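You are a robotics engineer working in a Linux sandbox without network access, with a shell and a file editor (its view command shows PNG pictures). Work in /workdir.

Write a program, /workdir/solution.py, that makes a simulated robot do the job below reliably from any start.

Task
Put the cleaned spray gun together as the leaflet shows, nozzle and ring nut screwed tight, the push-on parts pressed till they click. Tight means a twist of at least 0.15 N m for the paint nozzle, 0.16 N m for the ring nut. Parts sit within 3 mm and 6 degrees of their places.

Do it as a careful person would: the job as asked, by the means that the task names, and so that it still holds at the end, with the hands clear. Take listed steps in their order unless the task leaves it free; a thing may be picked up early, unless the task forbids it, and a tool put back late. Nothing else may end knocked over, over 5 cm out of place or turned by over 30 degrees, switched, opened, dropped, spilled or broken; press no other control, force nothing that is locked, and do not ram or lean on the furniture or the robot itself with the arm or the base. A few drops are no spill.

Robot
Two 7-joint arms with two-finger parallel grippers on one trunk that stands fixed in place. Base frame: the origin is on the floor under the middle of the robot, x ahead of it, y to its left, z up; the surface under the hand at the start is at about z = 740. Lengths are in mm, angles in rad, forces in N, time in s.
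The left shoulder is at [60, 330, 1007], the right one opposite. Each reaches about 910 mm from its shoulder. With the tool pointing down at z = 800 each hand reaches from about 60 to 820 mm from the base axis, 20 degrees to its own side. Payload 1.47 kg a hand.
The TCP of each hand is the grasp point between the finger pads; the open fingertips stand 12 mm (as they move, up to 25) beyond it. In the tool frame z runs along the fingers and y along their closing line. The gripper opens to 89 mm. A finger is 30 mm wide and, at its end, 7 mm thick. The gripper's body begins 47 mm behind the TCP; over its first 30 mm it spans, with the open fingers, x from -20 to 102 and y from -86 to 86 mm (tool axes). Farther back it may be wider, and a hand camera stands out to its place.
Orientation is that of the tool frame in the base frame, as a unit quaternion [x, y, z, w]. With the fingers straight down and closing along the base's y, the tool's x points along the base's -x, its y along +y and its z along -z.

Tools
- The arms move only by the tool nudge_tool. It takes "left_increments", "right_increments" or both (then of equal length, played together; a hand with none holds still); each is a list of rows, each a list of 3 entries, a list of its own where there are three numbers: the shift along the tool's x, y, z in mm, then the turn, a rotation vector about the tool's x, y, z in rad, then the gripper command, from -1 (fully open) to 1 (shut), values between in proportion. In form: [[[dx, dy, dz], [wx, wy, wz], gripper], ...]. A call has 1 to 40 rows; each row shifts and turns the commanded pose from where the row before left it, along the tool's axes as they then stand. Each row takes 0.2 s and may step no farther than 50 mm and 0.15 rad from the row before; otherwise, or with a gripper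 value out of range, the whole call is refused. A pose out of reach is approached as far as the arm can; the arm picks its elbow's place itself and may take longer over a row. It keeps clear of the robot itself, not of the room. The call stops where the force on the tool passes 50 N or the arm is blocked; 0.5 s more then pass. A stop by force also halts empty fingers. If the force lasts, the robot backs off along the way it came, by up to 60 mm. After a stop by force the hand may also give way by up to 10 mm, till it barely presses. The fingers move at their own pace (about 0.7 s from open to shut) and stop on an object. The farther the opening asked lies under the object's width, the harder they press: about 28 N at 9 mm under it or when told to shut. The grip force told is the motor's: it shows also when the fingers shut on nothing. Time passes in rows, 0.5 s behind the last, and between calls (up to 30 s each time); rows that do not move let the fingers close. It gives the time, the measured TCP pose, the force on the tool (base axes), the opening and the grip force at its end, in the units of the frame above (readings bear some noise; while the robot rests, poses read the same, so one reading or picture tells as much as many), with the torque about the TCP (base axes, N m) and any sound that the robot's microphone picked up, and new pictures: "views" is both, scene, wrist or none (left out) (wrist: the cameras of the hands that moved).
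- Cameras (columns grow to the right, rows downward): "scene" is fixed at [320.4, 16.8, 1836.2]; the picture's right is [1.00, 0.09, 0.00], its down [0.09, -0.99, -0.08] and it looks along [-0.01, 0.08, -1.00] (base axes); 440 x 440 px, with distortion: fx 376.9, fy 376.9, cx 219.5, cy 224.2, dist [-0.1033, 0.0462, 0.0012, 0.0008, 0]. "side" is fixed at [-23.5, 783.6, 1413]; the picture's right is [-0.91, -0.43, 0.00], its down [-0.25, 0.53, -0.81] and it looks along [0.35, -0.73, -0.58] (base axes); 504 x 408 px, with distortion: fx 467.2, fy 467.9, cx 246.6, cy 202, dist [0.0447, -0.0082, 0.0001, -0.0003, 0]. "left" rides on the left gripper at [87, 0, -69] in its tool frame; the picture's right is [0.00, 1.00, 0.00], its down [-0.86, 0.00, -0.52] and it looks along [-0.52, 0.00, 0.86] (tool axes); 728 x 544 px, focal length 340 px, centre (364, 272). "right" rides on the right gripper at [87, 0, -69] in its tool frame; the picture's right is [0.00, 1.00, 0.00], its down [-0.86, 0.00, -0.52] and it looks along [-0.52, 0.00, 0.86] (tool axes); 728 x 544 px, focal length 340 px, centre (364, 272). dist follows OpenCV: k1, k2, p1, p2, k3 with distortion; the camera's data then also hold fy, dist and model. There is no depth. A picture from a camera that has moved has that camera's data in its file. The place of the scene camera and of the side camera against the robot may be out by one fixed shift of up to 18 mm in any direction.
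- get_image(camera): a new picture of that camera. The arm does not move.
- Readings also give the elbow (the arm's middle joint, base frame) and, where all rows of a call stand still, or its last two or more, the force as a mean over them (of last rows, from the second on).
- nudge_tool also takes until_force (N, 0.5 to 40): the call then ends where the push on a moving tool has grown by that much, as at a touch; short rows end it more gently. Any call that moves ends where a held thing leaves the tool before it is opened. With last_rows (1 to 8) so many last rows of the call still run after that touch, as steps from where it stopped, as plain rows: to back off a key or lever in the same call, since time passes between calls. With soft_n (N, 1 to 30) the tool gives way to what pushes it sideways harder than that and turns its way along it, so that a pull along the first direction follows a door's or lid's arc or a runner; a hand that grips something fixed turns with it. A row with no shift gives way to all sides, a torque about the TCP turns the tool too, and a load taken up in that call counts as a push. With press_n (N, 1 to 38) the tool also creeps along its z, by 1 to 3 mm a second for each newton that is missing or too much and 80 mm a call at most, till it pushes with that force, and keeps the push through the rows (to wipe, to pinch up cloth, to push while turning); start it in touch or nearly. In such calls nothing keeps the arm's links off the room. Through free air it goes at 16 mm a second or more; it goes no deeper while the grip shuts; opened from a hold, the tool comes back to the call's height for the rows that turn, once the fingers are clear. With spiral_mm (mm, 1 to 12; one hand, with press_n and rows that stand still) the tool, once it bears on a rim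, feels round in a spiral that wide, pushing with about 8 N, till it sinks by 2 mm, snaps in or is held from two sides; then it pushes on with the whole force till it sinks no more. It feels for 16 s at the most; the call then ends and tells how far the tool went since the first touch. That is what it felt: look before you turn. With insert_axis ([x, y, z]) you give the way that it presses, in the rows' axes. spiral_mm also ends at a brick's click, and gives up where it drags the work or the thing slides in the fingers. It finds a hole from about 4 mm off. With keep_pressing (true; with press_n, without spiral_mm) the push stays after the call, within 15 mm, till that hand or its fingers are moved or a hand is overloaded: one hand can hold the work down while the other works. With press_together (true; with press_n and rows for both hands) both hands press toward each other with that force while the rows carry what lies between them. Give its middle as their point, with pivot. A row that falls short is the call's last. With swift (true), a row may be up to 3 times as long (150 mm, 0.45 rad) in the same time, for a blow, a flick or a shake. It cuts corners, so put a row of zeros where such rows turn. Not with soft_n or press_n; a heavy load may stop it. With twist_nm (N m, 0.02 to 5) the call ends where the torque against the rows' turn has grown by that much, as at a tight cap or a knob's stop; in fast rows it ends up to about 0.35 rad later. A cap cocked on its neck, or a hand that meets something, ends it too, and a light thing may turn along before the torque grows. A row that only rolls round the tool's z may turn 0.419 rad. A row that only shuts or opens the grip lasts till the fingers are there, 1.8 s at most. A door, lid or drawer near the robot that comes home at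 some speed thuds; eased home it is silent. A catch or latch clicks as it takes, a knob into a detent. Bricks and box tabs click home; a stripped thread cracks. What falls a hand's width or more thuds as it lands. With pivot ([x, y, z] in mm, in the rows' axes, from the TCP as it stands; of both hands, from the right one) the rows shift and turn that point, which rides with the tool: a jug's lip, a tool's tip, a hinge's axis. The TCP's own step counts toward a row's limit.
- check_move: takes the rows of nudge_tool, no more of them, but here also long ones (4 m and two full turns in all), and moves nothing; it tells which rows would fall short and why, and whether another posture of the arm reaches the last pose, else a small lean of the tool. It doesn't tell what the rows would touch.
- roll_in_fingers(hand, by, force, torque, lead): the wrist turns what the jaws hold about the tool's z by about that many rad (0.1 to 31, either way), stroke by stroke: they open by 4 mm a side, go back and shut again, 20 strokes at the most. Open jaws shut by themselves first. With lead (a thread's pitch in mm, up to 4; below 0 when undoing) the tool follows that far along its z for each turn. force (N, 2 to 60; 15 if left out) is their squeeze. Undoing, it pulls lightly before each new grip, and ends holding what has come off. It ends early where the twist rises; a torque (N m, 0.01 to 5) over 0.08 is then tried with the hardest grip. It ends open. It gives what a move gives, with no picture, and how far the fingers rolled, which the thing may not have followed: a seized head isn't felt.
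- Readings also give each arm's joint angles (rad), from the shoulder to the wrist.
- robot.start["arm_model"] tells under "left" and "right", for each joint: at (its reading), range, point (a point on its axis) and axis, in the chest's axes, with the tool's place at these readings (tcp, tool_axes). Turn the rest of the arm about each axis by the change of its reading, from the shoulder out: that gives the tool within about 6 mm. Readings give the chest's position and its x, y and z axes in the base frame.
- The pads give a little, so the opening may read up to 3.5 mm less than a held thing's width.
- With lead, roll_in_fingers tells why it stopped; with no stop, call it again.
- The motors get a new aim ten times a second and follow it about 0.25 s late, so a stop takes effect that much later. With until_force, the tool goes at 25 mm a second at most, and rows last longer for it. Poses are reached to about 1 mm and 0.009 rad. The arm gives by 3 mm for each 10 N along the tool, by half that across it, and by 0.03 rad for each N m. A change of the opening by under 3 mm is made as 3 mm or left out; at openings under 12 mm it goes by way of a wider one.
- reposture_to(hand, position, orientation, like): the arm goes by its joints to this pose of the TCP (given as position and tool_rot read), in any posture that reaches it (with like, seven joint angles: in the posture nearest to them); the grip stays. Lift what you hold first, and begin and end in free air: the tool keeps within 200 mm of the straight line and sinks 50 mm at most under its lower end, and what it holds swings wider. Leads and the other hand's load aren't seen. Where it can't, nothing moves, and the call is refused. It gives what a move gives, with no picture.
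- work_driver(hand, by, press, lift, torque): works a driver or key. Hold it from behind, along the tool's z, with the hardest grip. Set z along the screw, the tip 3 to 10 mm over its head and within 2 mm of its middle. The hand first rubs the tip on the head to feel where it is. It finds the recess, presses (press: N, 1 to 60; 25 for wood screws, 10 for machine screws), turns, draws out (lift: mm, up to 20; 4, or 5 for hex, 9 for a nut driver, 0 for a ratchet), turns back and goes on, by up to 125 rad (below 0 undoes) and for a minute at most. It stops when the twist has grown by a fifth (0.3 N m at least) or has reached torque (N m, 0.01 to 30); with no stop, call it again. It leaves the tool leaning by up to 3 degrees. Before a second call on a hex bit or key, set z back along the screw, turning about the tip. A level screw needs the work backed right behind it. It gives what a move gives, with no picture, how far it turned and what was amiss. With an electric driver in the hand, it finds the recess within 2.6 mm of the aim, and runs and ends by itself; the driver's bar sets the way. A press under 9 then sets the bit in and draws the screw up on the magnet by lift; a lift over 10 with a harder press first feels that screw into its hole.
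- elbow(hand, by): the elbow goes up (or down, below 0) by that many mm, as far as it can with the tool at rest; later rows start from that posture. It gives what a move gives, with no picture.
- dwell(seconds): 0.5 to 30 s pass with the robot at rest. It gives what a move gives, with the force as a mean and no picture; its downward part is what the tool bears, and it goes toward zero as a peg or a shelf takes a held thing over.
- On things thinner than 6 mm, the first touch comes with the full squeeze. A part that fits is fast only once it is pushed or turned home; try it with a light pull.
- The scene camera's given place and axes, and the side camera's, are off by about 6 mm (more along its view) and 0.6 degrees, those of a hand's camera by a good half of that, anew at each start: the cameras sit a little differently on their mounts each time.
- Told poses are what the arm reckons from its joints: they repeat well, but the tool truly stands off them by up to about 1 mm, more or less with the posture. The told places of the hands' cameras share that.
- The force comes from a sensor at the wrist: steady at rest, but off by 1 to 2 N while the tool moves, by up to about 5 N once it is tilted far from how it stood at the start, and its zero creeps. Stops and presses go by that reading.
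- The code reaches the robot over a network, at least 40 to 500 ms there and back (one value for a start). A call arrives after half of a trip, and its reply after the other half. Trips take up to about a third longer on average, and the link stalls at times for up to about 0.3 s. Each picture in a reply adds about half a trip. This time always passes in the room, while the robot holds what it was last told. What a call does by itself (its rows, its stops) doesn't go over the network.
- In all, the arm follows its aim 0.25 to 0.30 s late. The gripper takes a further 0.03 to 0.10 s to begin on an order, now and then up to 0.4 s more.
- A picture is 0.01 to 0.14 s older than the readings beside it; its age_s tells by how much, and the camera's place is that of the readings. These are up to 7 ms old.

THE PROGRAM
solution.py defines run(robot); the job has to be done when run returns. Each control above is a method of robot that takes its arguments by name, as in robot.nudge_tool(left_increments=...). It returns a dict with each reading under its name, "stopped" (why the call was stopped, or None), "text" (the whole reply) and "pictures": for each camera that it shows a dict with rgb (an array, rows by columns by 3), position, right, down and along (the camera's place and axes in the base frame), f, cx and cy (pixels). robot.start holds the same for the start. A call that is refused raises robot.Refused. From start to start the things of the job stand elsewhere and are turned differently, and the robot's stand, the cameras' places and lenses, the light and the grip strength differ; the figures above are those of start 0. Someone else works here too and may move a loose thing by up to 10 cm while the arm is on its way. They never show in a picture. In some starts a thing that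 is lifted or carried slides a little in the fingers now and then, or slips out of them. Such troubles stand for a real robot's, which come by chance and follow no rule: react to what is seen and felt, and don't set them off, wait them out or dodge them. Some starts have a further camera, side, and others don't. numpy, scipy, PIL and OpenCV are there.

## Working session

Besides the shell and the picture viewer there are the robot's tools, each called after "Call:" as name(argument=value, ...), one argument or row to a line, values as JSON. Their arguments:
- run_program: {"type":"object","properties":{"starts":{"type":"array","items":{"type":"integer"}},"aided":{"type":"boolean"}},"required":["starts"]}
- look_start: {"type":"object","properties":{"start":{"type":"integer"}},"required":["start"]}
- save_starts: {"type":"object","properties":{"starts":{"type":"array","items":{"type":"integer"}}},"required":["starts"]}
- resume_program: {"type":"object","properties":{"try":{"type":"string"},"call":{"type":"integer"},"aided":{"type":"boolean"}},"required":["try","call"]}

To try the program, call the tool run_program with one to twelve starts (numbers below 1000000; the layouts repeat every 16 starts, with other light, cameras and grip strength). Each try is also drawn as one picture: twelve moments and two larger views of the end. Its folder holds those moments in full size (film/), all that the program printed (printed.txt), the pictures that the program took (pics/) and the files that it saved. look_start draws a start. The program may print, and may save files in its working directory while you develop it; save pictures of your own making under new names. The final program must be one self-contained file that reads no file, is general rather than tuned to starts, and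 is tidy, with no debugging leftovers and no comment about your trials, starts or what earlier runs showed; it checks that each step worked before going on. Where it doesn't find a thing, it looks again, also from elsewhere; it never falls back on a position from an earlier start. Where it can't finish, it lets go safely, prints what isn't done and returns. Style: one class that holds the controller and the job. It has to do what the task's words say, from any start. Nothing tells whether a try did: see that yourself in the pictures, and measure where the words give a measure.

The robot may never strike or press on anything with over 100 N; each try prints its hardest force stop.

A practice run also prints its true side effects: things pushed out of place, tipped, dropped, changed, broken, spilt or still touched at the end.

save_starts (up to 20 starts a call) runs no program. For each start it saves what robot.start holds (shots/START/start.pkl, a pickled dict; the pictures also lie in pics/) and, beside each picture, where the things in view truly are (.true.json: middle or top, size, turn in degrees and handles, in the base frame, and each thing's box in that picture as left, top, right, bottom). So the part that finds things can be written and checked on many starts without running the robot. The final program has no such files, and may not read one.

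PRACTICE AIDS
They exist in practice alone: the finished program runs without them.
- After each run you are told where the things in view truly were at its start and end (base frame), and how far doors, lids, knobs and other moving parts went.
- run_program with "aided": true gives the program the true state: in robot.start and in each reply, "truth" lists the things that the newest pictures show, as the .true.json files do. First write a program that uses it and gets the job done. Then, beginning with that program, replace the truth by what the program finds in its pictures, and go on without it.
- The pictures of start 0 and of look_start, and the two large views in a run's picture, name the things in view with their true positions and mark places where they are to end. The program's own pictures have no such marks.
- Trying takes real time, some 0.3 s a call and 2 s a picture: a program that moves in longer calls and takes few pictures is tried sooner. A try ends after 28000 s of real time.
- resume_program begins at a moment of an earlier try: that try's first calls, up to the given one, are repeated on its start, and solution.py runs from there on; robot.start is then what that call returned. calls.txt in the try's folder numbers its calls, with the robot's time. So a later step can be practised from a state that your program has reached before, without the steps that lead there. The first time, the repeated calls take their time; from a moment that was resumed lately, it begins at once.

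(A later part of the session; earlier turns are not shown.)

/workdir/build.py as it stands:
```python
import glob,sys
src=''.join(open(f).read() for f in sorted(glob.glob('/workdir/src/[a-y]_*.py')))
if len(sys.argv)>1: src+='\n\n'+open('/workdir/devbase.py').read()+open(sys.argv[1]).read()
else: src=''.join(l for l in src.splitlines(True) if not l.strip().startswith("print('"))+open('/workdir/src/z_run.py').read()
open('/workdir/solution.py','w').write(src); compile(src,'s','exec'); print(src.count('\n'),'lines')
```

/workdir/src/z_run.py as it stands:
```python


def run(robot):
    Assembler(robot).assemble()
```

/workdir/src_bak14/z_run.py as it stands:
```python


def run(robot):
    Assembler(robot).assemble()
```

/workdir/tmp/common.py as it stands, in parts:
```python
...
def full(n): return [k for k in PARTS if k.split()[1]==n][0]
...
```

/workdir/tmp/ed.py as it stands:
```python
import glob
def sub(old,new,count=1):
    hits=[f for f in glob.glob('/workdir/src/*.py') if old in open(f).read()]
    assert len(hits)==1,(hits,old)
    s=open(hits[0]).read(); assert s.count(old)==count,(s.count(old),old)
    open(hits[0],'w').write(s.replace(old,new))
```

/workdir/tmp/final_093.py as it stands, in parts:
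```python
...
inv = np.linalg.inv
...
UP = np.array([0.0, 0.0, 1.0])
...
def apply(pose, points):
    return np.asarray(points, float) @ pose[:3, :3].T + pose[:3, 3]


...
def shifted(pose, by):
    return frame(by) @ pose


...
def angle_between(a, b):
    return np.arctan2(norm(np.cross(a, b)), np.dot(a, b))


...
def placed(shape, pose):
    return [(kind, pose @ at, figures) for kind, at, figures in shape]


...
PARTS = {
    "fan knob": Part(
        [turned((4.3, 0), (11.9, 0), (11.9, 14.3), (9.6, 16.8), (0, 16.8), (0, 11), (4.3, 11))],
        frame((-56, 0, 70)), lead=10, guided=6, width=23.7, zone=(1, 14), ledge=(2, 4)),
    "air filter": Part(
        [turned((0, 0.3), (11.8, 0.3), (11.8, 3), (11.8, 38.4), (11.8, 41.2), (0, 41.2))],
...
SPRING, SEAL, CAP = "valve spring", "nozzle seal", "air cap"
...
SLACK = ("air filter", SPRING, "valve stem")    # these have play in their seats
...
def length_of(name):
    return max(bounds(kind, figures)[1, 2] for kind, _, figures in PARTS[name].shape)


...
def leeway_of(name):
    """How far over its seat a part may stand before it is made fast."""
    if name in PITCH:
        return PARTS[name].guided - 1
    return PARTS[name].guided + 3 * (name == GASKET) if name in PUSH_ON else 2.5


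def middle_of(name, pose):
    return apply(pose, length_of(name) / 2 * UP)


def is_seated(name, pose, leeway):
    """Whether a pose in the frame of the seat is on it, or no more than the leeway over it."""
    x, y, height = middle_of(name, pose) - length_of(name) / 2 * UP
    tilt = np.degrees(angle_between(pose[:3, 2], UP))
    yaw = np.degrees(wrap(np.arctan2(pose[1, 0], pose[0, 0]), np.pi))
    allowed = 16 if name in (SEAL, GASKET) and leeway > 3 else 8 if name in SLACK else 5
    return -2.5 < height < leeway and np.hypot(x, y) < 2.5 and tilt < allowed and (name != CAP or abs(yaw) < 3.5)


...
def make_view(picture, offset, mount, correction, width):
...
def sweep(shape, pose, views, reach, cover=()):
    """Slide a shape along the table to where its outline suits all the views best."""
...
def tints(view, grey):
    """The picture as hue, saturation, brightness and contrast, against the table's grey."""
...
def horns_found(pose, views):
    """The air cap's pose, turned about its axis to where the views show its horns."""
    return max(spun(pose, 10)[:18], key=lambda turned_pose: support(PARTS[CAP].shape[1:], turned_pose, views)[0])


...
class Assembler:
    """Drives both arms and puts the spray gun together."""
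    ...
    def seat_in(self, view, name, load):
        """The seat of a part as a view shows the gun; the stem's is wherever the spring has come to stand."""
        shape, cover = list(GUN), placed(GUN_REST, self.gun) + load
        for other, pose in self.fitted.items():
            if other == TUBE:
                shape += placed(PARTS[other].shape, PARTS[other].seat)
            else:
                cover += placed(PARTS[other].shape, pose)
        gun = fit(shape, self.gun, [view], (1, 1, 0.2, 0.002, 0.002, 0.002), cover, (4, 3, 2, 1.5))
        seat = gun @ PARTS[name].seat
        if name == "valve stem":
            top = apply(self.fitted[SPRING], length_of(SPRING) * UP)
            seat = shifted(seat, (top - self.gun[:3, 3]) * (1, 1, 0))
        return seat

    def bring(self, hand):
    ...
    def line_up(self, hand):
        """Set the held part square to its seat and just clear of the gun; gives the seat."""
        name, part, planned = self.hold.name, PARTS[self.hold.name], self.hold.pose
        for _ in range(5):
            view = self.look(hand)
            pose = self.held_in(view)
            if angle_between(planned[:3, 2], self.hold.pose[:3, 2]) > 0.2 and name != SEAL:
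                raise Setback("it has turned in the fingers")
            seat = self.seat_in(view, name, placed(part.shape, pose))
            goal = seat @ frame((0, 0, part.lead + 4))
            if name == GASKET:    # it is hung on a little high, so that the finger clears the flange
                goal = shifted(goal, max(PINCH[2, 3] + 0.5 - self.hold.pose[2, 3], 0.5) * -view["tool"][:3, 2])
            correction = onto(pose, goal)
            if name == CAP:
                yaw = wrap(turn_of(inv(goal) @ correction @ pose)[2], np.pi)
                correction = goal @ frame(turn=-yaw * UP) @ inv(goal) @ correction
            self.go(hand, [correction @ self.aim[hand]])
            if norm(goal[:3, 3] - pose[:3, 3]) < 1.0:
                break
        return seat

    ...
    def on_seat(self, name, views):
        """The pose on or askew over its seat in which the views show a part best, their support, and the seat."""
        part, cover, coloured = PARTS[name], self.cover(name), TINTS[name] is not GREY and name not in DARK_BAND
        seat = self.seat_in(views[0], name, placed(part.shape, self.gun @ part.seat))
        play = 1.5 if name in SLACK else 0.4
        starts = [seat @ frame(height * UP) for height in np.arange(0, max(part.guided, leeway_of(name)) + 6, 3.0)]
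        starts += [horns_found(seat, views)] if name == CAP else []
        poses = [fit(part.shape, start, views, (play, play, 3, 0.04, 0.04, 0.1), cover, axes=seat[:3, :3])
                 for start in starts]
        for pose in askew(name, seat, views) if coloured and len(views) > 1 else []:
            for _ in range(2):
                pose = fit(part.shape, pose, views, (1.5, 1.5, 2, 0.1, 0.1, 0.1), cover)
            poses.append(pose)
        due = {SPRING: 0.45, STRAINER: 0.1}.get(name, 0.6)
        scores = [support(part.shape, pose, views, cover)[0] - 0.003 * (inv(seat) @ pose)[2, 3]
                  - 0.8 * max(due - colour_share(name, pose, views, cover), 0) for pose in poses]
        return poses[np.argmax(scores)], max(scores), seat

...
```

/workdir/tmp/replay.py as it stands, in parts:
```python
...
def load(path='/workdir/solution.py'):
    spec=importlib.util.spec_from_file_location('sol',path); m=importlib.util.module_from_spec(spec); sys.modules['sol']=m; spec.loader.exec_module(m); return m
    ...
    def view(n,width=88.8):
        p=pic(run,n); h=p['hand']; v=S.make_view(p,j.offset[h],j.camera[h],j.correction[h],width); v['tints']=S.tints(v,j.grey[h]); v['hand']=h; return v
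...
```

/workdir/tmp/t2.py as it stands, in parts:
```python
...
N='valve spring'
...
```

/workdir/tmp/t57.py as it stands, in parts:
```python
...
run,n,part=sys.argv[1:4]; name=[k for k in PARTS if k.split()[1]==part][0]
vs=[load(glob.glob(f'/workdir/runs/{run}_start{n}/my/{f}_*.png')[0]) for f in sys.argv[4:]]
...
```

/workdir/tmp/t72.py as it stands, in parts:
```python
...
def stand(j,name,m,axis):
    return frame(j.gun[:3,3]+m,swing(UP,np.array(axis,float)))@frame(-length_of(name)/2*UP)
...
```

View /workdir/tmp/o.png

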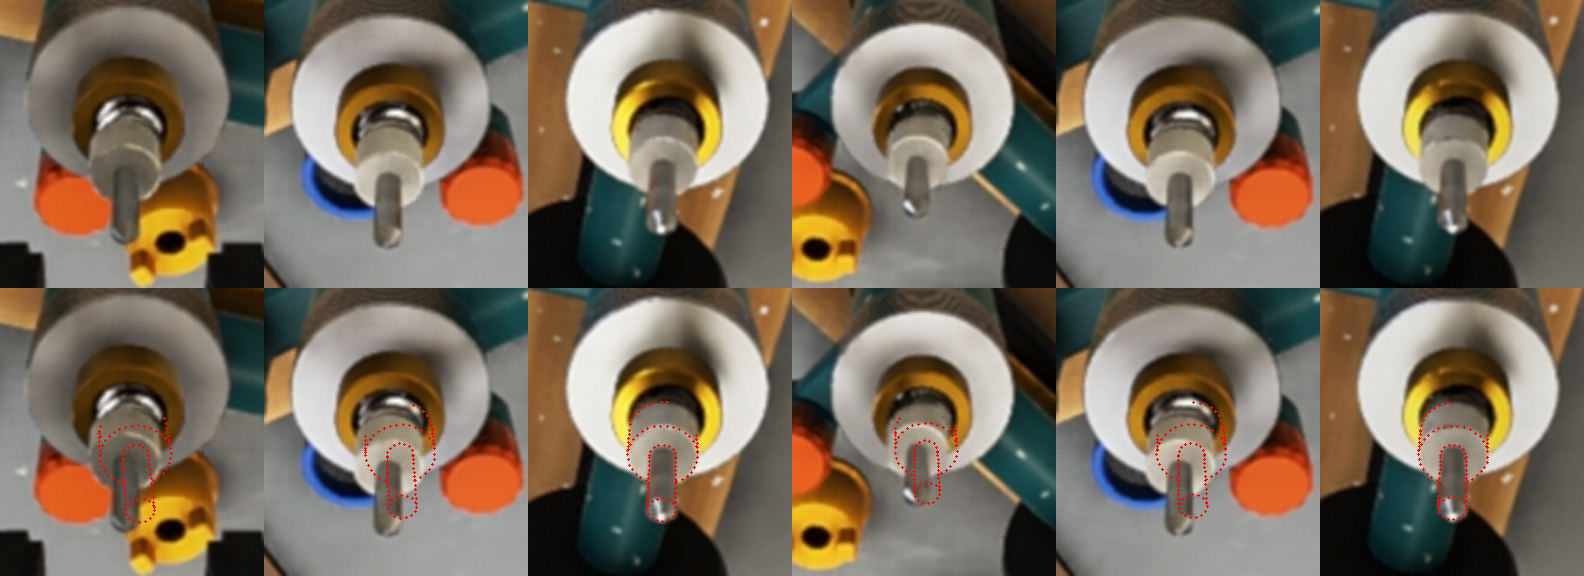

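```bash
cd /workdir/tmp && cat > e44.py <<'E'
from ed import sub
sub('''        """The seat of a part as a view shows the gun; the stem's is wherever the spring has come to stand."""
''','''        """The seat of a part as a view shows the gun."""
''')
sub('''        seat = gun @ PARTS[name].seat
        if name == "valve stem":
            top = apply(self.fitted[SPRING], length_of(SPRING) * UP)
            seat = shifted(seat, (top - self.gun[:3, 3]) * (1, 1, 0))
        return seat
''','''        return gun @ PARTS[name].seat
''')
sub('''            seat = self.seat_in(view, name, placed(part.shape, pose))
''','''            seat = self.seat_in(view, name, placed(part.shape, pose))
            if name == "valve stem":    # it goes in wherever the spring has come to stand
                top = apply(self.fitted[SPRING], length_of(SPRING) * UP)
                seat = shifted(seat, (top - self.gun[:3, 3]) * (1, 1, 0))
''')
sub('''        starts += [horns_found(seat, views)] if name == CAP else []
''','''        starts += [horns_found(seat, views)] if name == CAP else []
        starts += [sweep(part.shape, seat, views, 2.5, cover)[0]] if name in SLACK else []
''')
E
python3 e44.py; cd ..; python3 build.py; python3 tmp/r149.py
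cat > tmp/seats.py <<'E'
exec(open('/workdir/tmp/replay.py').read())
from multiprocessing import Pool
import os
cv2.setNumThreads(1)
O=load('/workdir/tmp/final_093.py'); N=load()
class R: start=pickle.load(open('/workdir/shots/0/start.pkl','rb'))
NAMES={'filter':'air filter','spring':'valve spring','stem':'valve stem'}
def one(f):
    d=pickle.load(open(f,'rb')); name=NAMES[f[:-4].split('_')[-1]]
    t=[t for t in d['truth'] or [] if t['name']==name]
    if not t or 'grey' not in d: return None
    p=dict(d['pic']); p['rgb']=cv2.imread(f[:-4]+'.png')[:,:,::-1].copy(); out=[]
    for S in (O,N):
        j=S.Assembler(R); j.gun=d['gun']; j.loose=d['loose']; j.fitted=d['fitted']
        v=S.make_view(p,d['offset'],d['camera'],d['correction'],d['width']); v['tints']=S.tints(v,d['grey'])
        pose,s,seat=j.on_seat(name,[v]); out.append((s,S.is_seated(name,S.inv(seat)@pose,2.5),S.middle_of(name,pose)-S.middle_of(name,j.gun@S.PARTS[name].seat)))
    g=[t for t in d['truth'] if t['name']=='fan knob']
    true=np.array(t[0]['centre'])-N.middle_of(name,d['gun']@N.PARTS[name].seat)
    return f,name,true,out
if __name__=='__main__':
    fs=[f for r in ('08','09') for k in NAMES for f in glob.glob(f'/workdir/runs/{r}*/my/*_check_seat_{k}.pkl')]
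    with Pool(os.cpu_count()) as P: res=[r for r in P.map(one,fs) if r]
    pickle.dump(res,open('/workdir/tmp/seats.pk','wb'))
    for name in NAMES.values():
        rs=[r for r in res if r[1]==name]; good=[r for r in rs if abs(r[2]).max()<4]; bad=[r for r in rs if abs(r[2]).max()>=4]
        for k,tag in enumerate(('old','new')):
            s=np.array([r[3][k][0] for r in good]); ok=np.array([r[3][k][1] for r in good])
            print(name,tag,len(good),'scores',np.percentile(s,[0,5,25,50]),'sits',ok.sum(),'pass at once',(ok&(s>.42)).sum(),'| not there',len(bad),[(round(r[3][k][0],2),int(r[3][k][1])) for r in bad])
E
nproc; timeout 550 python3 tmp/seats.py
```

```text
2253 lines
gun [427.11 -39.77 740.9 ] {'left': array([0., 0., 0.]), 'right': array([1.89, 0.91, 2.48])}
{'left': array([142.18, 141.72, 137.6 ], dtype=float32), 'right': array([129.71, 127.15, 120.26], dtype=float32)}
spring 0.4666322914121294 [[ 0.01 -0.01  1.  ]
 [ 0.24 -0.14  2.17]]
[271] score 0.44 support 0.44 share 0.86 [-1.59  1.02 -0.63] tilt 1.5 mid [424.68 -39.55 883.04] False seat [426.86 -40.86 858.18]
[271, 274, 277] score 0.44 support 0.45 share 0.93 [-0.33  2.25  2.68] tilt 0.1 mid [426.49 -38.56 886.35] False seat [426.86 -40.86 858.18]
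[283] score 0.44 support 0.44 share 0.98 [-0.65  1.88  0.91] tilt 0.9 mid [426.23 -39.11 884.58] True seat [427.24 -40.83 858.17]
[283, 287, 290] score 0.44 support 0.45 share 0.95 [-0.49  2.2   2.65] tilt 0.2 mid [426.75 -38.49 886.32] False seat [427.24 -40.83 858.17]
2
air filter old 43 scores [0.5  0.53 0.69 0.71] sits 43 pass at once 43 | not there 10 [(np.float64(0.06), 1), (np.float64(0.13), 1), (np.float64(0.1), 1), (np.float64(0.13), 1), (np.float64(0.11), 0), (np.float64(0.12), 1), (np.float64(0.11), 1), (np.float64(0.05), 1), (np.float64(0.1), 1), (np.float64(0.13), 1)]
air filter new 43 scores [0.51 0.53 0.69 0.71] sits 43 pass at once 43 | not there 10 [(np.float64(0.17), 0), (np.float64(0.13), 1), (np.float64(0.2), 0), (np.float64(0.13), 0), (np.float64(0.11), 0), (np.float64(0.12), 1), (np.float64(0.11), 1), (np.float64(0.22), 0), (np.float64(0.21), 0), (np.float64(0.26), 0)]
valve spring old 41 scores [0.33 0.37 0.43 0.46] sits 40 pass at once 31 | not there 5 [(np.float64(-0.13), 1), (np.float64(-0.11), 1), (np.float64(0.17), 1), (np.float64(-0.1), 1), (np.float64(-0.13), 1)]
valve spring new 41 scores [0.33 0.38 0.43 0.47] sits 39 pass at once 32 | not there 5 [(np.float64(0.11), 0), (np.float64(0.12), 0), (np.float64(0.19), 1), (np.float64(0.25), 0), (np.float64(0.03), 0)]
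valve stem old 43 scores [0.32 0.34 0.41 0.45] sits 42 pass at once 28 | not there 3 [(np.float64(-0.04), 1), (np.float64(0.11), 1), (np.float64(-0.19), 1)]
valve stem new 43 scores [0.33 0.34 0.41 0.45] sits 43 pass at once 30 | not there 3 [(np.float64(0.03), 0), (np.float64(0.28), 0), (np.float64(-0.06), 1)]
```

```bash
cd /workdir/tmp && cat > e45.py <<'E'
from ed import sub
sub('''        seat = self.seat_in(views[0], name, placed(part.shape, self.gun @ part.seat))
''','''        seats = [self.seat_in(view, name, placed(part.shape, self.gun @ part.seat)) for view in views]
        seat = seats[0]    # the other views are made to agree with the first on where the gun is
        views = [dict(view, pose=seat @ inv(own) @ view["pose"]) for view, own in zip(views, seats)]
''')
sub('''    return -2.5 < height < leeway and np.hypot(x, y) < 2.5 and tilt < allowed and (name != CAP or abs(yaw) < 3.5)
''','''    centred = np.hypot(x, y) < (3.5 if name == "valve stem" else 2.5)    # its play adds to the spring's
    return -2.5 < height < leeway and centred and tilt < allowed and (name != CAP or abs(yaw) < 3.5)
''')
E
python3 e45.py; cd ..; python3 build.py; python3 tmp/r149.py
cat > tmp/seats3.py <<'E'
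exec(open('/workdir/tmp/replay.py').read())
from multiprocessing import Pool
import os
cv2.setNumThreads(1)
O=load('/workdir/tmp/final_093.py'); N=load()
class R: start=pickle.load(open('/workdir/shots/0/start.pkl','rb'))
NAMES={n.split()[1]:n for n in N.PARTS}
def one(fs):
    ds=[pickle.load(open(f,'rb')) for f in fs]; d=ds[-1]; name=NAMES[fs[0][:-4].split('_')[-1]]
    t=[t for e in ds for t in e['truth'] or [] if t['name']==name]
    if 'grey' not in d: return None
    out=[]
    for S in (O,N):
        j=S.Assembler(R); j.gun=d['gun']; j.loose=d['loose']; j.fitted=d['fitted']; vs=[]
        for f,e in zip(fs,ds):
            p=dict(e['pic']); p['rgb']=cv2.imread(f[:-4]+'.png')[:,:,::-1].copy()
            v=S.make_view(p,e['offset'],e['camera'],e['correction'],e['width']); v['tints']=S.tints(v,e['grey']); vs.append(v)
        pose,s,seat=j.on_seat(name,vs); m=S.inv(seat)@pose
        out.append((s,S.is_seated(name,m,S.leeway_of(name)),S.middle_of(name,m)-S.length_of(name)/2*S.UP,np.degrees(S.angle_between(m[:3,2],S.UP))))
    g=d['gun'].copy(); g[:3,3]=(np.round((g[0,3]-25)/50)*50+25,np.round((g[1,3]-10)/50)*50+10,740)
    true=N.apply(N.inv(g@N.PARTS[name].seat),np.array(t[-1]['centre']))-N.length_of(name)/2*N.UP if t else np.full(3,99.)
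    return fs[0],name,true,out,t[-1]['tilt'] if t else -1
if __name__=='__main__':
    sets=[]
    for d in [d for r in ('083','084','085','086','088','09') for d in glob.glob(f'/workdir/runs/{r}*/my')]:
        fs=sorted(glob.glob(d+'/*.pkl'))
        sets+=[fs[i:i+3] for i in range(len(fs)-2) if '_check_seat_' in fs[i] and all('_views_round_' in f for f in fs[i+1:i+3]) and fs[i][:-4].split('_')[-1] in NAMES]
    print(len(sets),flush=True)
    with Pool(2) as P: res=[r for r in P.map(one,sets,1) if r]
    pickle.dump(res,open('/workdir/tmp/seats3.pk','wb'))
E
timeout 560 python3 tmp/seats3.py
```

```text
2256 lines
gun [427.11 -39.77 740.9 ] {'left': array([0., 0., 0.]), 'right': array([1.89, 0.91, 2.48])}
{'left': array([142.18, 141.72, 137.6 ], dtype=float32), 'right': array([129.71, 127.15, 120.26], dtype=float32)}
spring 0.46663229141212925 [[ 0.01 -0.01  1.  ]
 [ 0.24 -0.14  2.17]]
[271] score 0.44 support 0.44 share 0.86 [-1.59  1.02 -0.63] tilt 1.5 mid [424.68 -39.55 883.04] True seat [426.86 -40.86 858.18]
[271, 274, 277] score 0.46 support 0.34 share 0.92 [-0.73  1.68  1.65] tilt 0.6 mid [425.92 -39.02 885.32] True seat [426.86 -40.86 858.18]
[283] score 0.44 support 0.44 share 0.98 [-0.65  1.88  0.91] tilt 0.9 mid [426.23 -39.11 884.58] True seat [427.24 -40.83 858.17]
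[283, 287, 290] score 0.46 support 0.35 share 0.97 [-0.89  1.72  1.59] tilt 0.3 mid [426.21 -38.99 885.25] True seat [427.24 -40.83 858.17]
127
```

```bash
cd /workdir && cat > tmp/seats3_show.py <<'E'
import pickle, numpy as np
np.set_printoptions(precision=1,suppress=True)
res=pickle.load(open('/workdir/tmp/seats3.pk','rb'))
for name in dict.fromkeys(r[1] for r in res):
    rs=[r for r in res if r[1]==name]; near=[r for r in rs if abs(r[2]).max()<15]; far=[r for r in rs if abs(r[2]).max()>=15]
    for k,tag in enumerate(('old','new')):
        if near:
            s=np.array([r[3][k][0] for r in near]); e=np.array([r[3][k][2]-r[2] for r in near])
            print(f'{name:14s}',tag,len(near),'score min/med %.2f %.2f'%(s.min(),np.median(s)),'accepted',sum(r[3][k][0]>.3 and r[3][k][1] for r in near),'rms err',np.sqrt((e**2).mean(0)),'max',abs(e).max(0),end=' ')
        print('| away',len(far),'max score %.2f'%max([r[3][k][0] for r in far],default=0),'accepted',sum(r[3][k][0]>.3 and r[3][k][1] for r in far))
for r in res:
    a,b=[(o[0]>.3 and o[1],o[0]>.36) for o in r[3]]
    if a[0]!=b[0] or (not a[0] and a[1]!=b[1]): print(r[0][14:],r[2],r[4],[(round(o[0],2),bool(o[1]),o[2],round(o[3])) for o in r[3]])
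E
python3 tmp/seats3_show.py
```

```text
valve stem     old 9 score min/med 0.33 0.40 accepted 9 rms err [0.9 0.6 0.7] max [1.6 1.1 1.3] | away 2 max score 0.02 accepted 0
valve stem     new 9 score min/med 0.35 0.42 accepted 9 rms err [0.4 0.3 0.9] max [0.7 0.6 1.1] | away 2 max score 0.04 accepted 0
nozzle seal    old 74 score min/med 0.51 0.63 accepted 52 rms err [0.3 0.4 0.5] max [0.8 0.9 1.3] | away 5 max score 0.60 accepted 0
nozzle seal    new 74 score min/med 0.51 0.63 accepted 52 rms err [0.3 0.4 0.3] max [0.5 0.8 1. ] | away 5 max score 0.60 accepted 0
valve spring   old 6 score min/med 0.43 0.46 accepted 6 rms err [0.4 0.3 0.4] max [0.5 0.5 0.7] | away 3 max score -0.10 accepted 0
valve spring   new 6 score min/med 0.43 0.47 accepted 6 rms err [0.3 0.1 0.2] max [0.5 0.2 0.3] | away 3 max score 0.04 accepted 0
air baffle     old 3 score min/med 0.59 0.67 accepted 0 rms err [0.2 0.4 0.7] max [0.3 0.5 1. ] | away 0 max score 0.00 accepted 0
air baffle     new 3 score min/med 0.58 0.67 accepted 0 rms err [0.2 0.3 0.4] max [0.3 0.5 0.5] | away 0 max score 0.00 accepted 0
air cap        old 3 score min/med 0.42 0.45 accepted 3 rms err [0.5 0.4 0.8] max [0.8 0.5 0.8] | away 0 max score 0.00 accepted 0
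air cap        new 3 score min/med 0.40 0.44 accepted 3 rms err [0.4 0.2 0.4] max [0.5 0.3 0.4] | away 0 max score 0.00 accepted 0
tube strainer  old 4 score min/med 0.34 0.43 accepted 4 rms err [0.5 0.5 0.8] max [0.6 0.6 1.5] | away 2 max score 0.48 accepted 1
tube strainer  new 4 score min/med 0.41 0.44 accepted 4 rms err [0.4 0.1 0.8] max [0.6 0.2 1.5] | away 2 max score 0.48 accepted 1
| away 2 max score -0.19 accepted 0
| away 2 max score -0.19 accepted 0
| away 4 max score -0.06 accepted 0
| away 4 max score -0.21 accepted 0
fan knob       old 3 score min/med 0.54 0.55 accepted 3 rms err [0.4 0.3 0.4] max [0.5 0.5 0.6] | away 1 max score -0.34 accepted 0
fan knob       new 3 score min/med 0.54 0.55 accepted 3 rms err [0.4 0.3 0.2] max [0.4 0.4 0.3] | away 1 max score -0.33 accepted 0
| away 2 max score -0.14 accepted 0
| away 2 max score -0.13 accepted 0
| away 1 max score 0.08 accepted 0
| away 1 max score 0.14 accepted 0
paint nozzle   old 3 score min/med 0.40 0.43 accepted 3 rms err [0.3 0.1 0.4] max [0.4 0.2 0.7] | away 0 max score 0.00 accepted 0
paint nozzle   new 3 score min/med 0.39 0.42 accepted 3 rms err [0.1 0.1 0.6] max [0.1 0.2 0.9] | away 0 max score 0.00 accepted 0
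```

```bash
cd /workdir && python3 - <<'E'
import pickle, numpy as np
for r in pickle.load(open('/workdir/tmp/seats3.pk','rb')):
    if r[1]=='tube strainer' and abs(r[2]).max()>=15: print(r[0],r[2],r[4],[(round(o[0],2),bool(o[1]),o[2].round(1)) for o in r[3]])
E
python3 build.py; cp solution.py tmp/final_095.py; cp -r src src_bak15; python3 build.py tmp/full.py
```

```text
/workdir/runs/084_start133/my/446_check_seat_strainer.pkl [ 15.54611313 -84.          76.97852102] 90 [(np.float64(-0.0), True, array([-0.3,  0.1,  0.3])), (np.float64(-0.0), True, array([-0.3,  0.1,  0.3]))]
/workdir/runs/084_start135/my/424_check_seat_strainer.pkl [99. 99. 99.] -1 [(np.float64(0.48), True, array([ 0.1, -0.2, -0.3])), (np.float64(0.48), True, array([ 0. , -0.3, -0.1]))]
2256 lines
2354 lines
```

Call:
run_program(
  starts=[149,157],
  aided=true,
)

```text
start 149: the program ran to its end; ended at 970 s after 630 calls; force stops 5, the hardest at 73 N; side effects: none; picture: runs/094_start149/film.png
truly, at the start (base frame, mm): valve spring middle [581.0, 214.0, 758.0], turned -71.0 degrees; valve stem middle [524.0, -15.0, 766.0], turned -122.0 degrees; nozzle seal middle [275.0, 240.0, 757.0], turned -90.0 degrees; air baffle middle [347.0, 16.0, 746.0], turned -17.0 degrees; air cap middle [319.0, -85.0, 761.0], turned 138.0 degrees; air filter middle [268.0, 5.0, 761.0], turned -103.0 degrees; paint nozzle middle [325.0, -175.0, 754.0], turned 62.0 degrees; ring nut middle [472.0, 169.0, 760.0], turned -173.0 degrees; filter cover middle [630.0, 263.0, 750.0], turned 102.0 degrees; fan knob middle [313.0, 143.0, 754.0], turned -61.0 degrees; cup gasket middle [473.0, -317.0, 775.0], turned -180.0 degrees; suction tube middle [364.0, -310.0, 763.0],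 turned 0.0 degrees; tube strainer middle [281.0, -314.0, 764.0], turned 180.0 degrees; leaflet middle [727.0, -85.0, 873.0], turned -76.0 degrees
truly, at the end (base frame, mm): valve spring middle [425.0, -40.0, 863.0], turned -106.0 degrees; valve stem middle [426.0, -41.0, 883.0], turned 142.0 degrees; nozzle seal middle [427.0, -43.0, 874.0], turned -118.0 degrees; air baffle middle [347.0, 16.0, 746.0], turned -17.0 degrees; air cap middle [319.0, -85.0, 761.0], turned 138.0 degrees; air filter middle [424.0, 20.0, 811.0], turned -86.0 degrees; paint nozzle middle [325.0, -175.0, 754.0], turned 62.0 degrees; ring nut middle [472.0, 169.0, 760.0], turned -173.0 degrees; filter cover middle [425.0, 20.0, 827.0], turned 41.0 degrees; fan knob middle [369.0, -40.0, 819.0], turned -61.0 degrees; cup gasket middle [473.0, -317.0, 775.0], turned -180.0 degrees; suction tube middle [364.0, -310.0, 763.0], turned 0.0 degrees; tube strainer middle [281.0, -314.0, 764.0], turned 180.0 degrees; flow cup middle [460.0, 460.0, 781.0], turned -90.0 degrees; paint sieve middle [360.0, 460.0, 762.0], turned -90.0 degrees; bubble level middle [280.0, 460.0, 759.0], turned -90.0 degrees
nozzle seal it doesn't sit in its place | nozzle seal it doesn't go on | nozzle seal the hand was stopped on its way | Stopped (nozzle seal: it doesn't sit in its place). Not done: nozzle seal, paint nozzle, a | END t=970 real=655

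start 157: the program ran to its end; ended at 1126 s after 646 calls; force stops 0; side effects: none; picture: runs/094_start157/film.png
truly, at the start (base frame, mm): valve spring middle [394.0, 66.0, 758.0], turned -105.0 degrees; valve stem middle [462.0, 69.0, 766.0], turned 151.0 degrees; nozzle seal middle [375.0, 290.0, 757.0], turned -90.0 degrees; air baffle middle [573.0, 206.0, 752.0], turned -97.0 degrees; air cap middle [590.0, 320.0, 767.0], turned 75.0 degrees; air filter middle [356.0, 62.0, 761.0], turned 177.0 degrees; paint nozzle middle [602.0, 28.0, 754.0], turned 14.0 degrees; ring nut middle [364.0, 409.0, 754.0], turned -154.0 degrees; filter cover middle [549.0, 407.0, 750.0], turned 77.0 degrees; fan knob middle [772.0, 231.0, 748.0], turned -132.0 degrees; cup gasket middle [573.0, -267.0, 775.0], turned 180.0 degrees; suction tube middle [464.0, -260.0, 763.0], turned 0.0 degrees; tube strainer middle [381.0, -264.0, 764.0], turned 180.0 degrees
truly, at the end (base frame, mm): valve spring middle [525.0, 10.0, 863.0], turned -97.0 degrees; valve stem middle [525.0, 10.0, 882.0], turned -148.0 degrees; nozzle seal middle [525.0, 10.0, 867.0], turned -115.0 degrees; air baffle middle [525.0, 10.0, 871.0], turned -111.0 degrees; air cap middle [525.0, 9.0, 898.0], turned 90.0 degrees; air filter middle [525.0, 70.0, 811.0], turned 164.0 degrees; paint nozzle middle [525.0, 10.0, 890.0], turned 116.0 degrees; ring nut middle [525.0, 10.0, 872.0], turned 165.0 degrees; filter cover middle [525.0, 70.0, 827.0], turned -57.0 degrees; fan knob middle [469.0, 10.0, 819.0], turned -57.0 degrees; cup gasket middle [525.0, -65.0, 840.0], turned 180.0 degrees; suction tube middle [525.0, -112.0, 840.0], turned 0.0 degrees; tube strainer middle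 [525.0, -164.0, 840.0], turned 179.0 degrees; bubble level middle [380.0, 510.0, 759.0], turned -90.0 degrees; paint sieve middle [460.0, 510.0, 762.0], turned -90.0 degrees; flow cup middle [560.0, 510.0, 781.0], turned -90.0 degrees
The spray gun is put together. | END t=1126 real=639
```

```bash
cd /workdir; grep -n "^gun" runs/094_start149/log.txt; awk '/^===== nozzle seal/{on=1} on' runs/094_start149/log.txt | grep -v "watch\|^   >> nudge_tool stopped in row .*changed by" | sed -e 's/stopped in row \([0-9]*\) ([a-z]* hand): the force on the tool changed.*/TOUCH/' -e 's/(the readings are.*//' -e 's/  */ /g' | cut -c1-170 | sed -n 1,175p
```

```text
115:gun [427.2  -39.93 740.38] [0.   0.   0.03] offset [1.84 0.48 4.86] leaflet True
===== nozzle seal t=354 real=267
CHECKPOINT seal 239 355.4
move right True [ 428.09 -40.82 1070. ] [ 0.2 -1. -0.2] [0.1 0. 0. ] 
move left True [235.25 239.48 990.55] [-0.29 0.44 0.92] [0.4 0.1 0.6] 
grip left 88.8 88.8 0.2 [ 0.6 -0.2 0.9]
look left my/080_overlook_seal bias [ 1.64 0.03 -0.13]
grip left 39 38.7 0.0 [ 0.6 -0.1 0.9]
move left True [277.15 239.48 837.71] [ 0.18 0.25 -0.35] [ 0.2 -0.2 0.3] 
look left my/081_approach_seal bias [ 1.55 -0.04 0. ]
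move left True [276.63 240.35 802.72] [ 0.02 -0.38 0.48] [0.2 0. 0.7] {'until_force': 8} 
look left my/082_approach_seal bias [ 1.42 0.18 -0.01]
move left True [276.51 240.31 777.73] [ 0.11 -0.13 -0.14] [ 0.4 -0.2 0.5] {'until_force': 3} 
grip left 31.0 31.6 1.8 [0.3 0. 0.4]
grip left 37 37.2 0.0 [ 0.4 -0.3 0.5]
grip left 31.2 31.6 0.5 [0.3 0. 0.5]
move left True [276.51 240.31 783.73] [-0.19 -0.13 -0.14] [ 0.2 -0.3 0.3] 
move left True [341.51 240.31 771.87] [-0.39 0.47 -0.38] [ 0.2 -0.1 0.9] 
grip left 39 39.6 0.2 [ 0.3 -0.1 0.9]
move left True [341.51 240.31 816.87] [-0.29 -0.03 0.22] [0.3 0.1 0.5] 
 SEARCH ['nozzle seal']
move left True [235.25 320.78 990.55] [-1.33 0.2 0.04] [1.2 0. 0.6] 
grip left 88.8 88.8 0.1 [ 1.2 -0.1 0.4]
look left my/083_overlook_seal bias [ 1.81 0.23 -0.2 ]
move left True [382.42 240.78 955.83] [ 0.29 -0.05 -0.13] [ 0.4 -0.1 0.4] 
look left my/084_overlook_seal bias [ 1.97 0.02 -0.32]
move left True [235.25 160.78 990.55] [-0.28 -0.07 0.63] [0.6 0.1 0.6] 
look left my/085_overlook_seal bias [ 1.96 -0.06 0.04]
 candidate nozzle seal 1.13 [-85.68 280.07 7.69] [0. 0. 1.]
 candidate nozzle seal 0.00 [-150.01 280. 16.88] [0. 0. 1.]
move left True [264.93 240.14 979.49] [ 0.32 -0.3 -0.95] [ 0.5 -0.8 0.5] 
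look left my/086_overlook_seal bias [ 1.55 0.14 -0.42]
grip left 41 41.2 0.0 [ 0.4 -0.7 0.7]
move left True [341.53 240.14 830.15] [ 0.22 -0. 0.63] [ 0.3 -0.1 1. ] 
look left my/087_approach_seal bias [ 1.19 0.19 -0.45]
move left True [340.92 240.38 795.19] [-0.33 0.41 -0.33] [ 0.3 -0.1 0.8] {'until_force': 8} 
look left my/088_approach_seal bias [ 1.5 0.3 -0.28]
move left True [340.95 240.62 774.17] [ 0.14 -0.21 -0.44] [1. 0.1 0.9] {'until_force': 3} 
move left False [340.95 240.62 767.17] [ 0.04 -0.11 2.56] [0.8 0.1 1. ] {'until_force': 2} TOUCH
look left my/089_touch_down_seal bias [ 1.65 -0.11 -0.32]
move left True [341.15 240.09 771.12] [-0.1 -0.2 -0.63] [0.6 0.2 0.7] 
grip left 14.0 16.0 4.9 [ 0.6 -1.3 3. ]
move left True [341.15 240.09 781.12] [-0.6 0.5 -0.73] [ 0.6 -0.4 0.7] 
move left True [427.29 -39.45 947.79] [ 2.86 0.14 -1.81] [ 0.7 -0.2 0.3] 
 >> nudge_tool stopped in row 5 (left hand): the held thing left the tool; the commanded pose is now the measured one
move left False [427.29 -39.45 932.79] [ 2.26 0.14 -1.91] [0.6 0. 0.6] stopped in row 5 (left hand): the held thing left the tool; the commanded pose is now the measured 
grip left 40 39.6 0.0 [0.7 0. 0.8]
move left True [429.72 -39.38 975.88] [-0.27 -0.33 -0.2 ] [ 0.7 -0.2 0.2] 
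move left True [427.2 -39.93 936.14] [-0.35 -0.18 0.44] [0.7 0.1 0.5] 
grip left 88.8 88.4 0.1 [0.7 0. 0.3]
look left my/090_check_seat_seal bias [ 1.52 0.36 -0.23]
 TRUE seat miss [-1.2 0.93 5.74] tilt 23 yaw -107.0
 seat nozzle seal score 0.35 height 2.5 tilt 1.3 [-0.16 -0.13] yaw 0.0
move left True [427.1 -39.48 955.38] [ 0.22 0.55 -0.41] [ 0.4 -0.2 0.2] 
grip left 88.8 88.4 0.0 [0.5 0. 0.3]
look left my/091_views_round_seal bias [ 2.03 -0.01 -0.15]
move left True [427.1 -39.48 955.38] [ 1.03 -0.02 0.06] [ 0.4 -0.1 0.5] 
grip left 88.8 88.8 0.0 [ 0.5 -0.1 0.5]
look left my/092_views_round_seal bias [ 1.68 -0.21 -0.14]
 TRUE seat miss [-1.2 0.93 5.74] tilt 23 yaw -107.0
 seat nozzle seal score 0.56 height 5.9 tilt 23.2 [0.05 0.08] yaw -1.5
move left True [ 427.78 -39.71 1070. ] [0.3 0. 0.06] [0.4 0.2 0. ] 
 plan nozzle seal right direct True lean 8 az 54 held [-11.52 0. 22.53] [ 0.26 -0. -0.97] 4.0s
grip right 41 41.2 0.1 [ 0.3 0.5 -0.1]
move right True [437.54 -25.37 911.8 ] [ 0.75 -0.45 -0.9 ] [0.4 0.5 0.2] 
move right True [435.84 -27.66 892.01] [ 0.74 -0.76 -0.41] [0.4 0.5 0.2] {'until_force': 3} 
 CMP located nozzle seal err [1.59 0.19 0.07] tilt est 23.2 true 23.0
grip right 26.5 31.6 14.0 [-2.8 -0.3 6.7]
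look right my/093_close_on_seal bias [1.46 0.28 4.83]
 CMP gripped w=31.6 s0=0.50 nozzle seal err [ 1.64 -0.08 0.09] tilt est 23.2 true 22.0
move right True [435.96 -27.82 904.27] [ 0.4 -0.3 -2.74] [ 2.6 3.3 -2.3] {'until_force': 20} 
look right my/094_take_seal bias [1.16 0.24 4.88]
 track stayed 0.53 score 0.54
 CMP held w=31.6 s0=0.50 nozzle seal err [1.75 0.53 0.46] tilt est 23.3 true 22.0
look right my/095_line_up_seal bias [1.13 0.11 5.36]
 track stayed 0.53 score 0.53
 CMP held w=31.6 s0=0.50 nozzle seal err [ 1.71 0.38 -0.05] tilt est 23.3 true 22.0
move right True [430.05 -36.06 906.22] [-0.23 -1.02 0.23] [ 0.3 0.3 -0.2] 
move right False [430.04 -36.05 892.97] [-0.21 -0.44 9.58] [0.4 0.3 0.1] {'until_force': 3} TOUCH
look right my/096_insert_seal bias [1.56 0.25 4.73]
 track stayed 0.55 score 0.57
 CMP held w=31.6 s0=0.50 nozzle seal err [2.5 1.91 0. ] tilt est 0.2 true 2.0
 >> nudge_tool the right tool went since the first touch: [0.1, 0.9, -3.2] | stopped in row 2 (right hand): it sank and bears again, or is held from two sides; the comman
look right my/097_insert_seal bias [1.62 0.43 4.77]
 track stayed 0.34 score 0.38
 CMP held w=31.6 s0=0.50 nozzle seal err [ 3.22 1.87 -0.21] tilt est 0.6 true 14.0
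 inserted to 5.5 of 7 [0.8 1.1 0. ]
grip right 40.6 40.4 0.1 [ 0.7 0.2 -0.2]
move right True [423.47 -44.32 941.11] [ 0.05 -0.34 -0.73] [ 0.4 0.2 -0.4] 
look right my/098_check_seat_seal bias [1.33 0.45 4.86]
 TRUE seat miss [-2.2 -0.07 4.74] tilt 15 yaw -106.0
 seat nozzle seal score 0.52 height 9.1 tilt 2.2 [-0.04 0.13] yaw -0.0
move right True [426.84 -41.03 955.38] [ 0.39 0.58 -0.22] [0.5 0.2 0. ] 
grip right 88.8 88.4 0.0 [0.6 0.4 0. ]
look right my/099_views_round_seal bias [1.13 0.4 4.58]
move right True [426.84 -41.03 955.38] [ 0.6 0.13 -0.2 ] [0.5 0.4 0.1] 
grip right 88.8 88.4 0.2 [0.4 0.4 0. ]
look right my/100_views_round_seal bias [1.74 0.14 5.05]
 TRUE seat miss [-2.2 -0.07 4.74] tilt 15 yaw -106.0
 seat nozzle seal score 0.59 height 8.5 tilt 14.6 [0.26 1.36] yaw -0.0
Setback with the nozzle seal: it doesn't sit in its place.
SETBACK nozzle seal it doesn't sit in its place
look right my/101_regroup_seal bias [1.74 0.14 5.05]
move right True [428.15 -41.16 985.65] [-0.81 -0.2 0.3 ] [ 0.5 0.3 -0.2] 
 plan nozzle seal right direct True lean 0 az 74 held [11.52 0. 22.53] [-0.26 -0. -0.97] 3.0s
grip right 41 41.2 0.0 [ 0.5 0.2 -0.1]
move right True [423.97 -50.46 916.65] [-0.43 0.2 0.9 ] [0.5 0.4 0.3] 
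move right True [423.93 -50.59 896.65] [-0.9 -0.57 0.6 ] [0.3 0.4 0. ] {'until_force': 3} 
 CMP located nozzle seal err [ 1.96 -0.12 3.86] tilt est 14.6 true 15.0
grip right 26.5 30.0 11.2 [ 1.9 -1.2 0.3]
look right my/102_close_on_seal bias [1.66 0.28 4.84]
 CMP gripped w=30.0 s0=0.50 nozzle seal err [ 1.05 -0.34 3.87] tilt est 14.8 true 15.0
move right True [423.46 -51.22 904.58] [-0.7 0. -1.24] [ 0.8 -2. -0.3] {'until_force': 20} 
look right my/103_take_seal bias [1.43 0.25 4.86]
 track stayed 0.55 score 0.55
 CMP held w=30.0 s0=0.50 nozzle seal err [ 1.12 -0.42 2.97] tilt est 14.6 true 15.0
look right my/104_line_up_seal bias [1.61 0.32 4.94]
 track stayed 0.56 score 0.55
 CMP held w=30.0 s0=0.50 nozzle seal err [ 1.25 -0.36 3.04] tilt est 14.6 true 15.0
move right True [426.36 -45.15 904.83] [0.15 0.77 0.21] [0.6 0.2 0. ] 
look right my/105_line_up_seal bias [1.37 0.94 5.22]
 track stayed 0.52 score 0.52
 CMP held w=30.0 s0=0.50 nozzle seal err [ 1.26 -0.43 3.83] tilt est 0.2 true 1.0
move right True [425.87 -45.23 904.7 ] [ 0.8 -0.24 0.43] [0.2 0.3 0. ] 
look right my/106_line_up_seal bias [1.51 0.19 5.45]
 track stayed 0.51 score 0.52
 CMP held w=30.0 s0=0.50 nozzle seal err [ 1.82 -0.87 3.85] tilt est 0.2 true 1.0
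move right True [426.18 -45.26 904.77] [-0.06 0.65 -0.33] [0.4 0.4 0.1] 
look right my/107_line_up_seal bias [1.37 0.01 5.16]
 track stayed 0.51 score 0.52
 CMP held w=30.0 s0=0.50 nozzle seal err [ 0.85 -0.55 3.63] tilt est 0.2 true 1.0
move right True [426.17 -44.92 904.78] [-0.6 -0.57 0.38] [0.4 0.2 0. ] 
move right False [426.18 -44.92 891.39] [-0.51 -0.47 12.87] [0.3 0.1 0.4] {'until_force': 3} TOUCH
look right my/108_insert_seal bias [1.55 0.02 4.71]
 track stayed 0.52 score 0.52
 CMP held w=30.0 s0=0.50 nozzle seal err [ 0.87 -1.03 3.32] tilt est 0.2 true 1.0
 >> nudge_tool the right tool went since the first touch: [-1.1, -1.3, -6.0] | stopped in row 2 (right hand): it sank and bears again, or is held from two sides; the comm
look right my/109_insert_seal bias [ 1.6 -0.09 4.74]
 track stayed 0.34 score 0.41
 SLID [ 0.02 -0.01 -0.11] 2.2 deg
 CMP held w=30.0 s0=0.50 nozzle seal err [ 0.91 -1.18 3.29] tilt est 1.6 true 2.0
 inserted to 7.0 of 7 [0.9 1.2 0.7]
move right True [424.69 -46.79 912.62] [-0.09 0. -0.48] [ 0.4 0.2 -0.1] 
Setback with the nozzle seal: it doesn't go on.
SETBACK nozzle seal it doesn't go on
look right my/110_regroup_seal bias [1.65 0.4 5.08]
look right my/111_line_up_seal bias [1.68 0.5 5.08]
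 track stayed 0.48 score 0.49
 CMP held w=30.0 s0=0.50 nozzle seal err [ 0.88 -0.6 4.12] tilt est 1.6 true 2.0
move right True [425.7 -45.86 904.49] [ 0.88 -0.14 0.59] [0.3 0.4 0.4] 
look right my/112_line_up_seal bias [ 1.2 -0.05 4.95]
 track stayed 0.52 score 0.53
 CMP held w=30.0 s0=0.50 nozzle seal err [ 1.53 -1.39 3.75] tilt est 0.2 true 1.0
move right True [425.29 -46.09 904.44] [-0.19 0.54 -0.48] [0.3 0.2 0.3] 
look right my/113_line_up_seal bias [1.61 0.19 5.02]
 track stayed 0.51 score 0.51
 CMP held w=30.0 s0=0.50 nozzle seal err [ 1.93 -1.16 3.81] tilt est 0.2 true 1.0
move right True [425.58 -46.51 904.59] [-0.37 -0.6 -0.38] [0.3 0.2 0.2] 
look right my/114_line_up_seal bias [1.45 0.08 4.94]
 track stayed 0.51 score 0.52
 CMP held w=30.0 s0=0.50 nozzle seal err [ 1.51 -0.8 4.01] tilt est 0.5 true 1.0
move right True [425.63 -45.93 904.46] [ 0.02 0.41 -0.43] [0.4 0.2 0. ] 
look right my/115_line_up_seal bias [1.33 0.23 5.17]
 track stayed 0.51 score 0.51
 CMP held w=30.0 s0=0.50 nozzle seal err [ 0.97 -1.21 4.07] tilt est 0.2 true 2.0
move right True [425.4 -46.11 904.46] [ 0.53 -0.16 0.91] [0.3 0.3 0.1] 
move right False [425.41 -46.11 890.57] [ 0.72 -0.16 13.7 ] [0.3 0.3 0.5] {'until_force': 3} TOUCH
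look right my/116_insert_seal bias [ 1.26 -0.2 5.03]
 track stayed 0.50 score 0.50
 CMP held w=30.0 s0=0.50 nozzle seal err [ 1.48 -1.56 3.93] tilt est 0.2 true 1.0
 >> nudge_tool the right tool went since the first touch: [-1.2, -1.2, -6.7] | stopped in row 2 (right hand): it sank and bears again, or is held from two sides; the comm
look right my/117_insert_seal bias [1.28 0.05 5.19]
 track stayed 0.37 score 0.38
 CMP held w=30.0 s0=0.50 nozzle seal err [ 1.39 -1.09 3.5 ] tilt est 0.8 true 3.0
 inserted to 7.2 of 7 [0.2 1.1 1.4]
move right True [425.06 -47.65 912.38] [0.01 0.5 0.11] [ 0.2 0.1 -0.2] 
```

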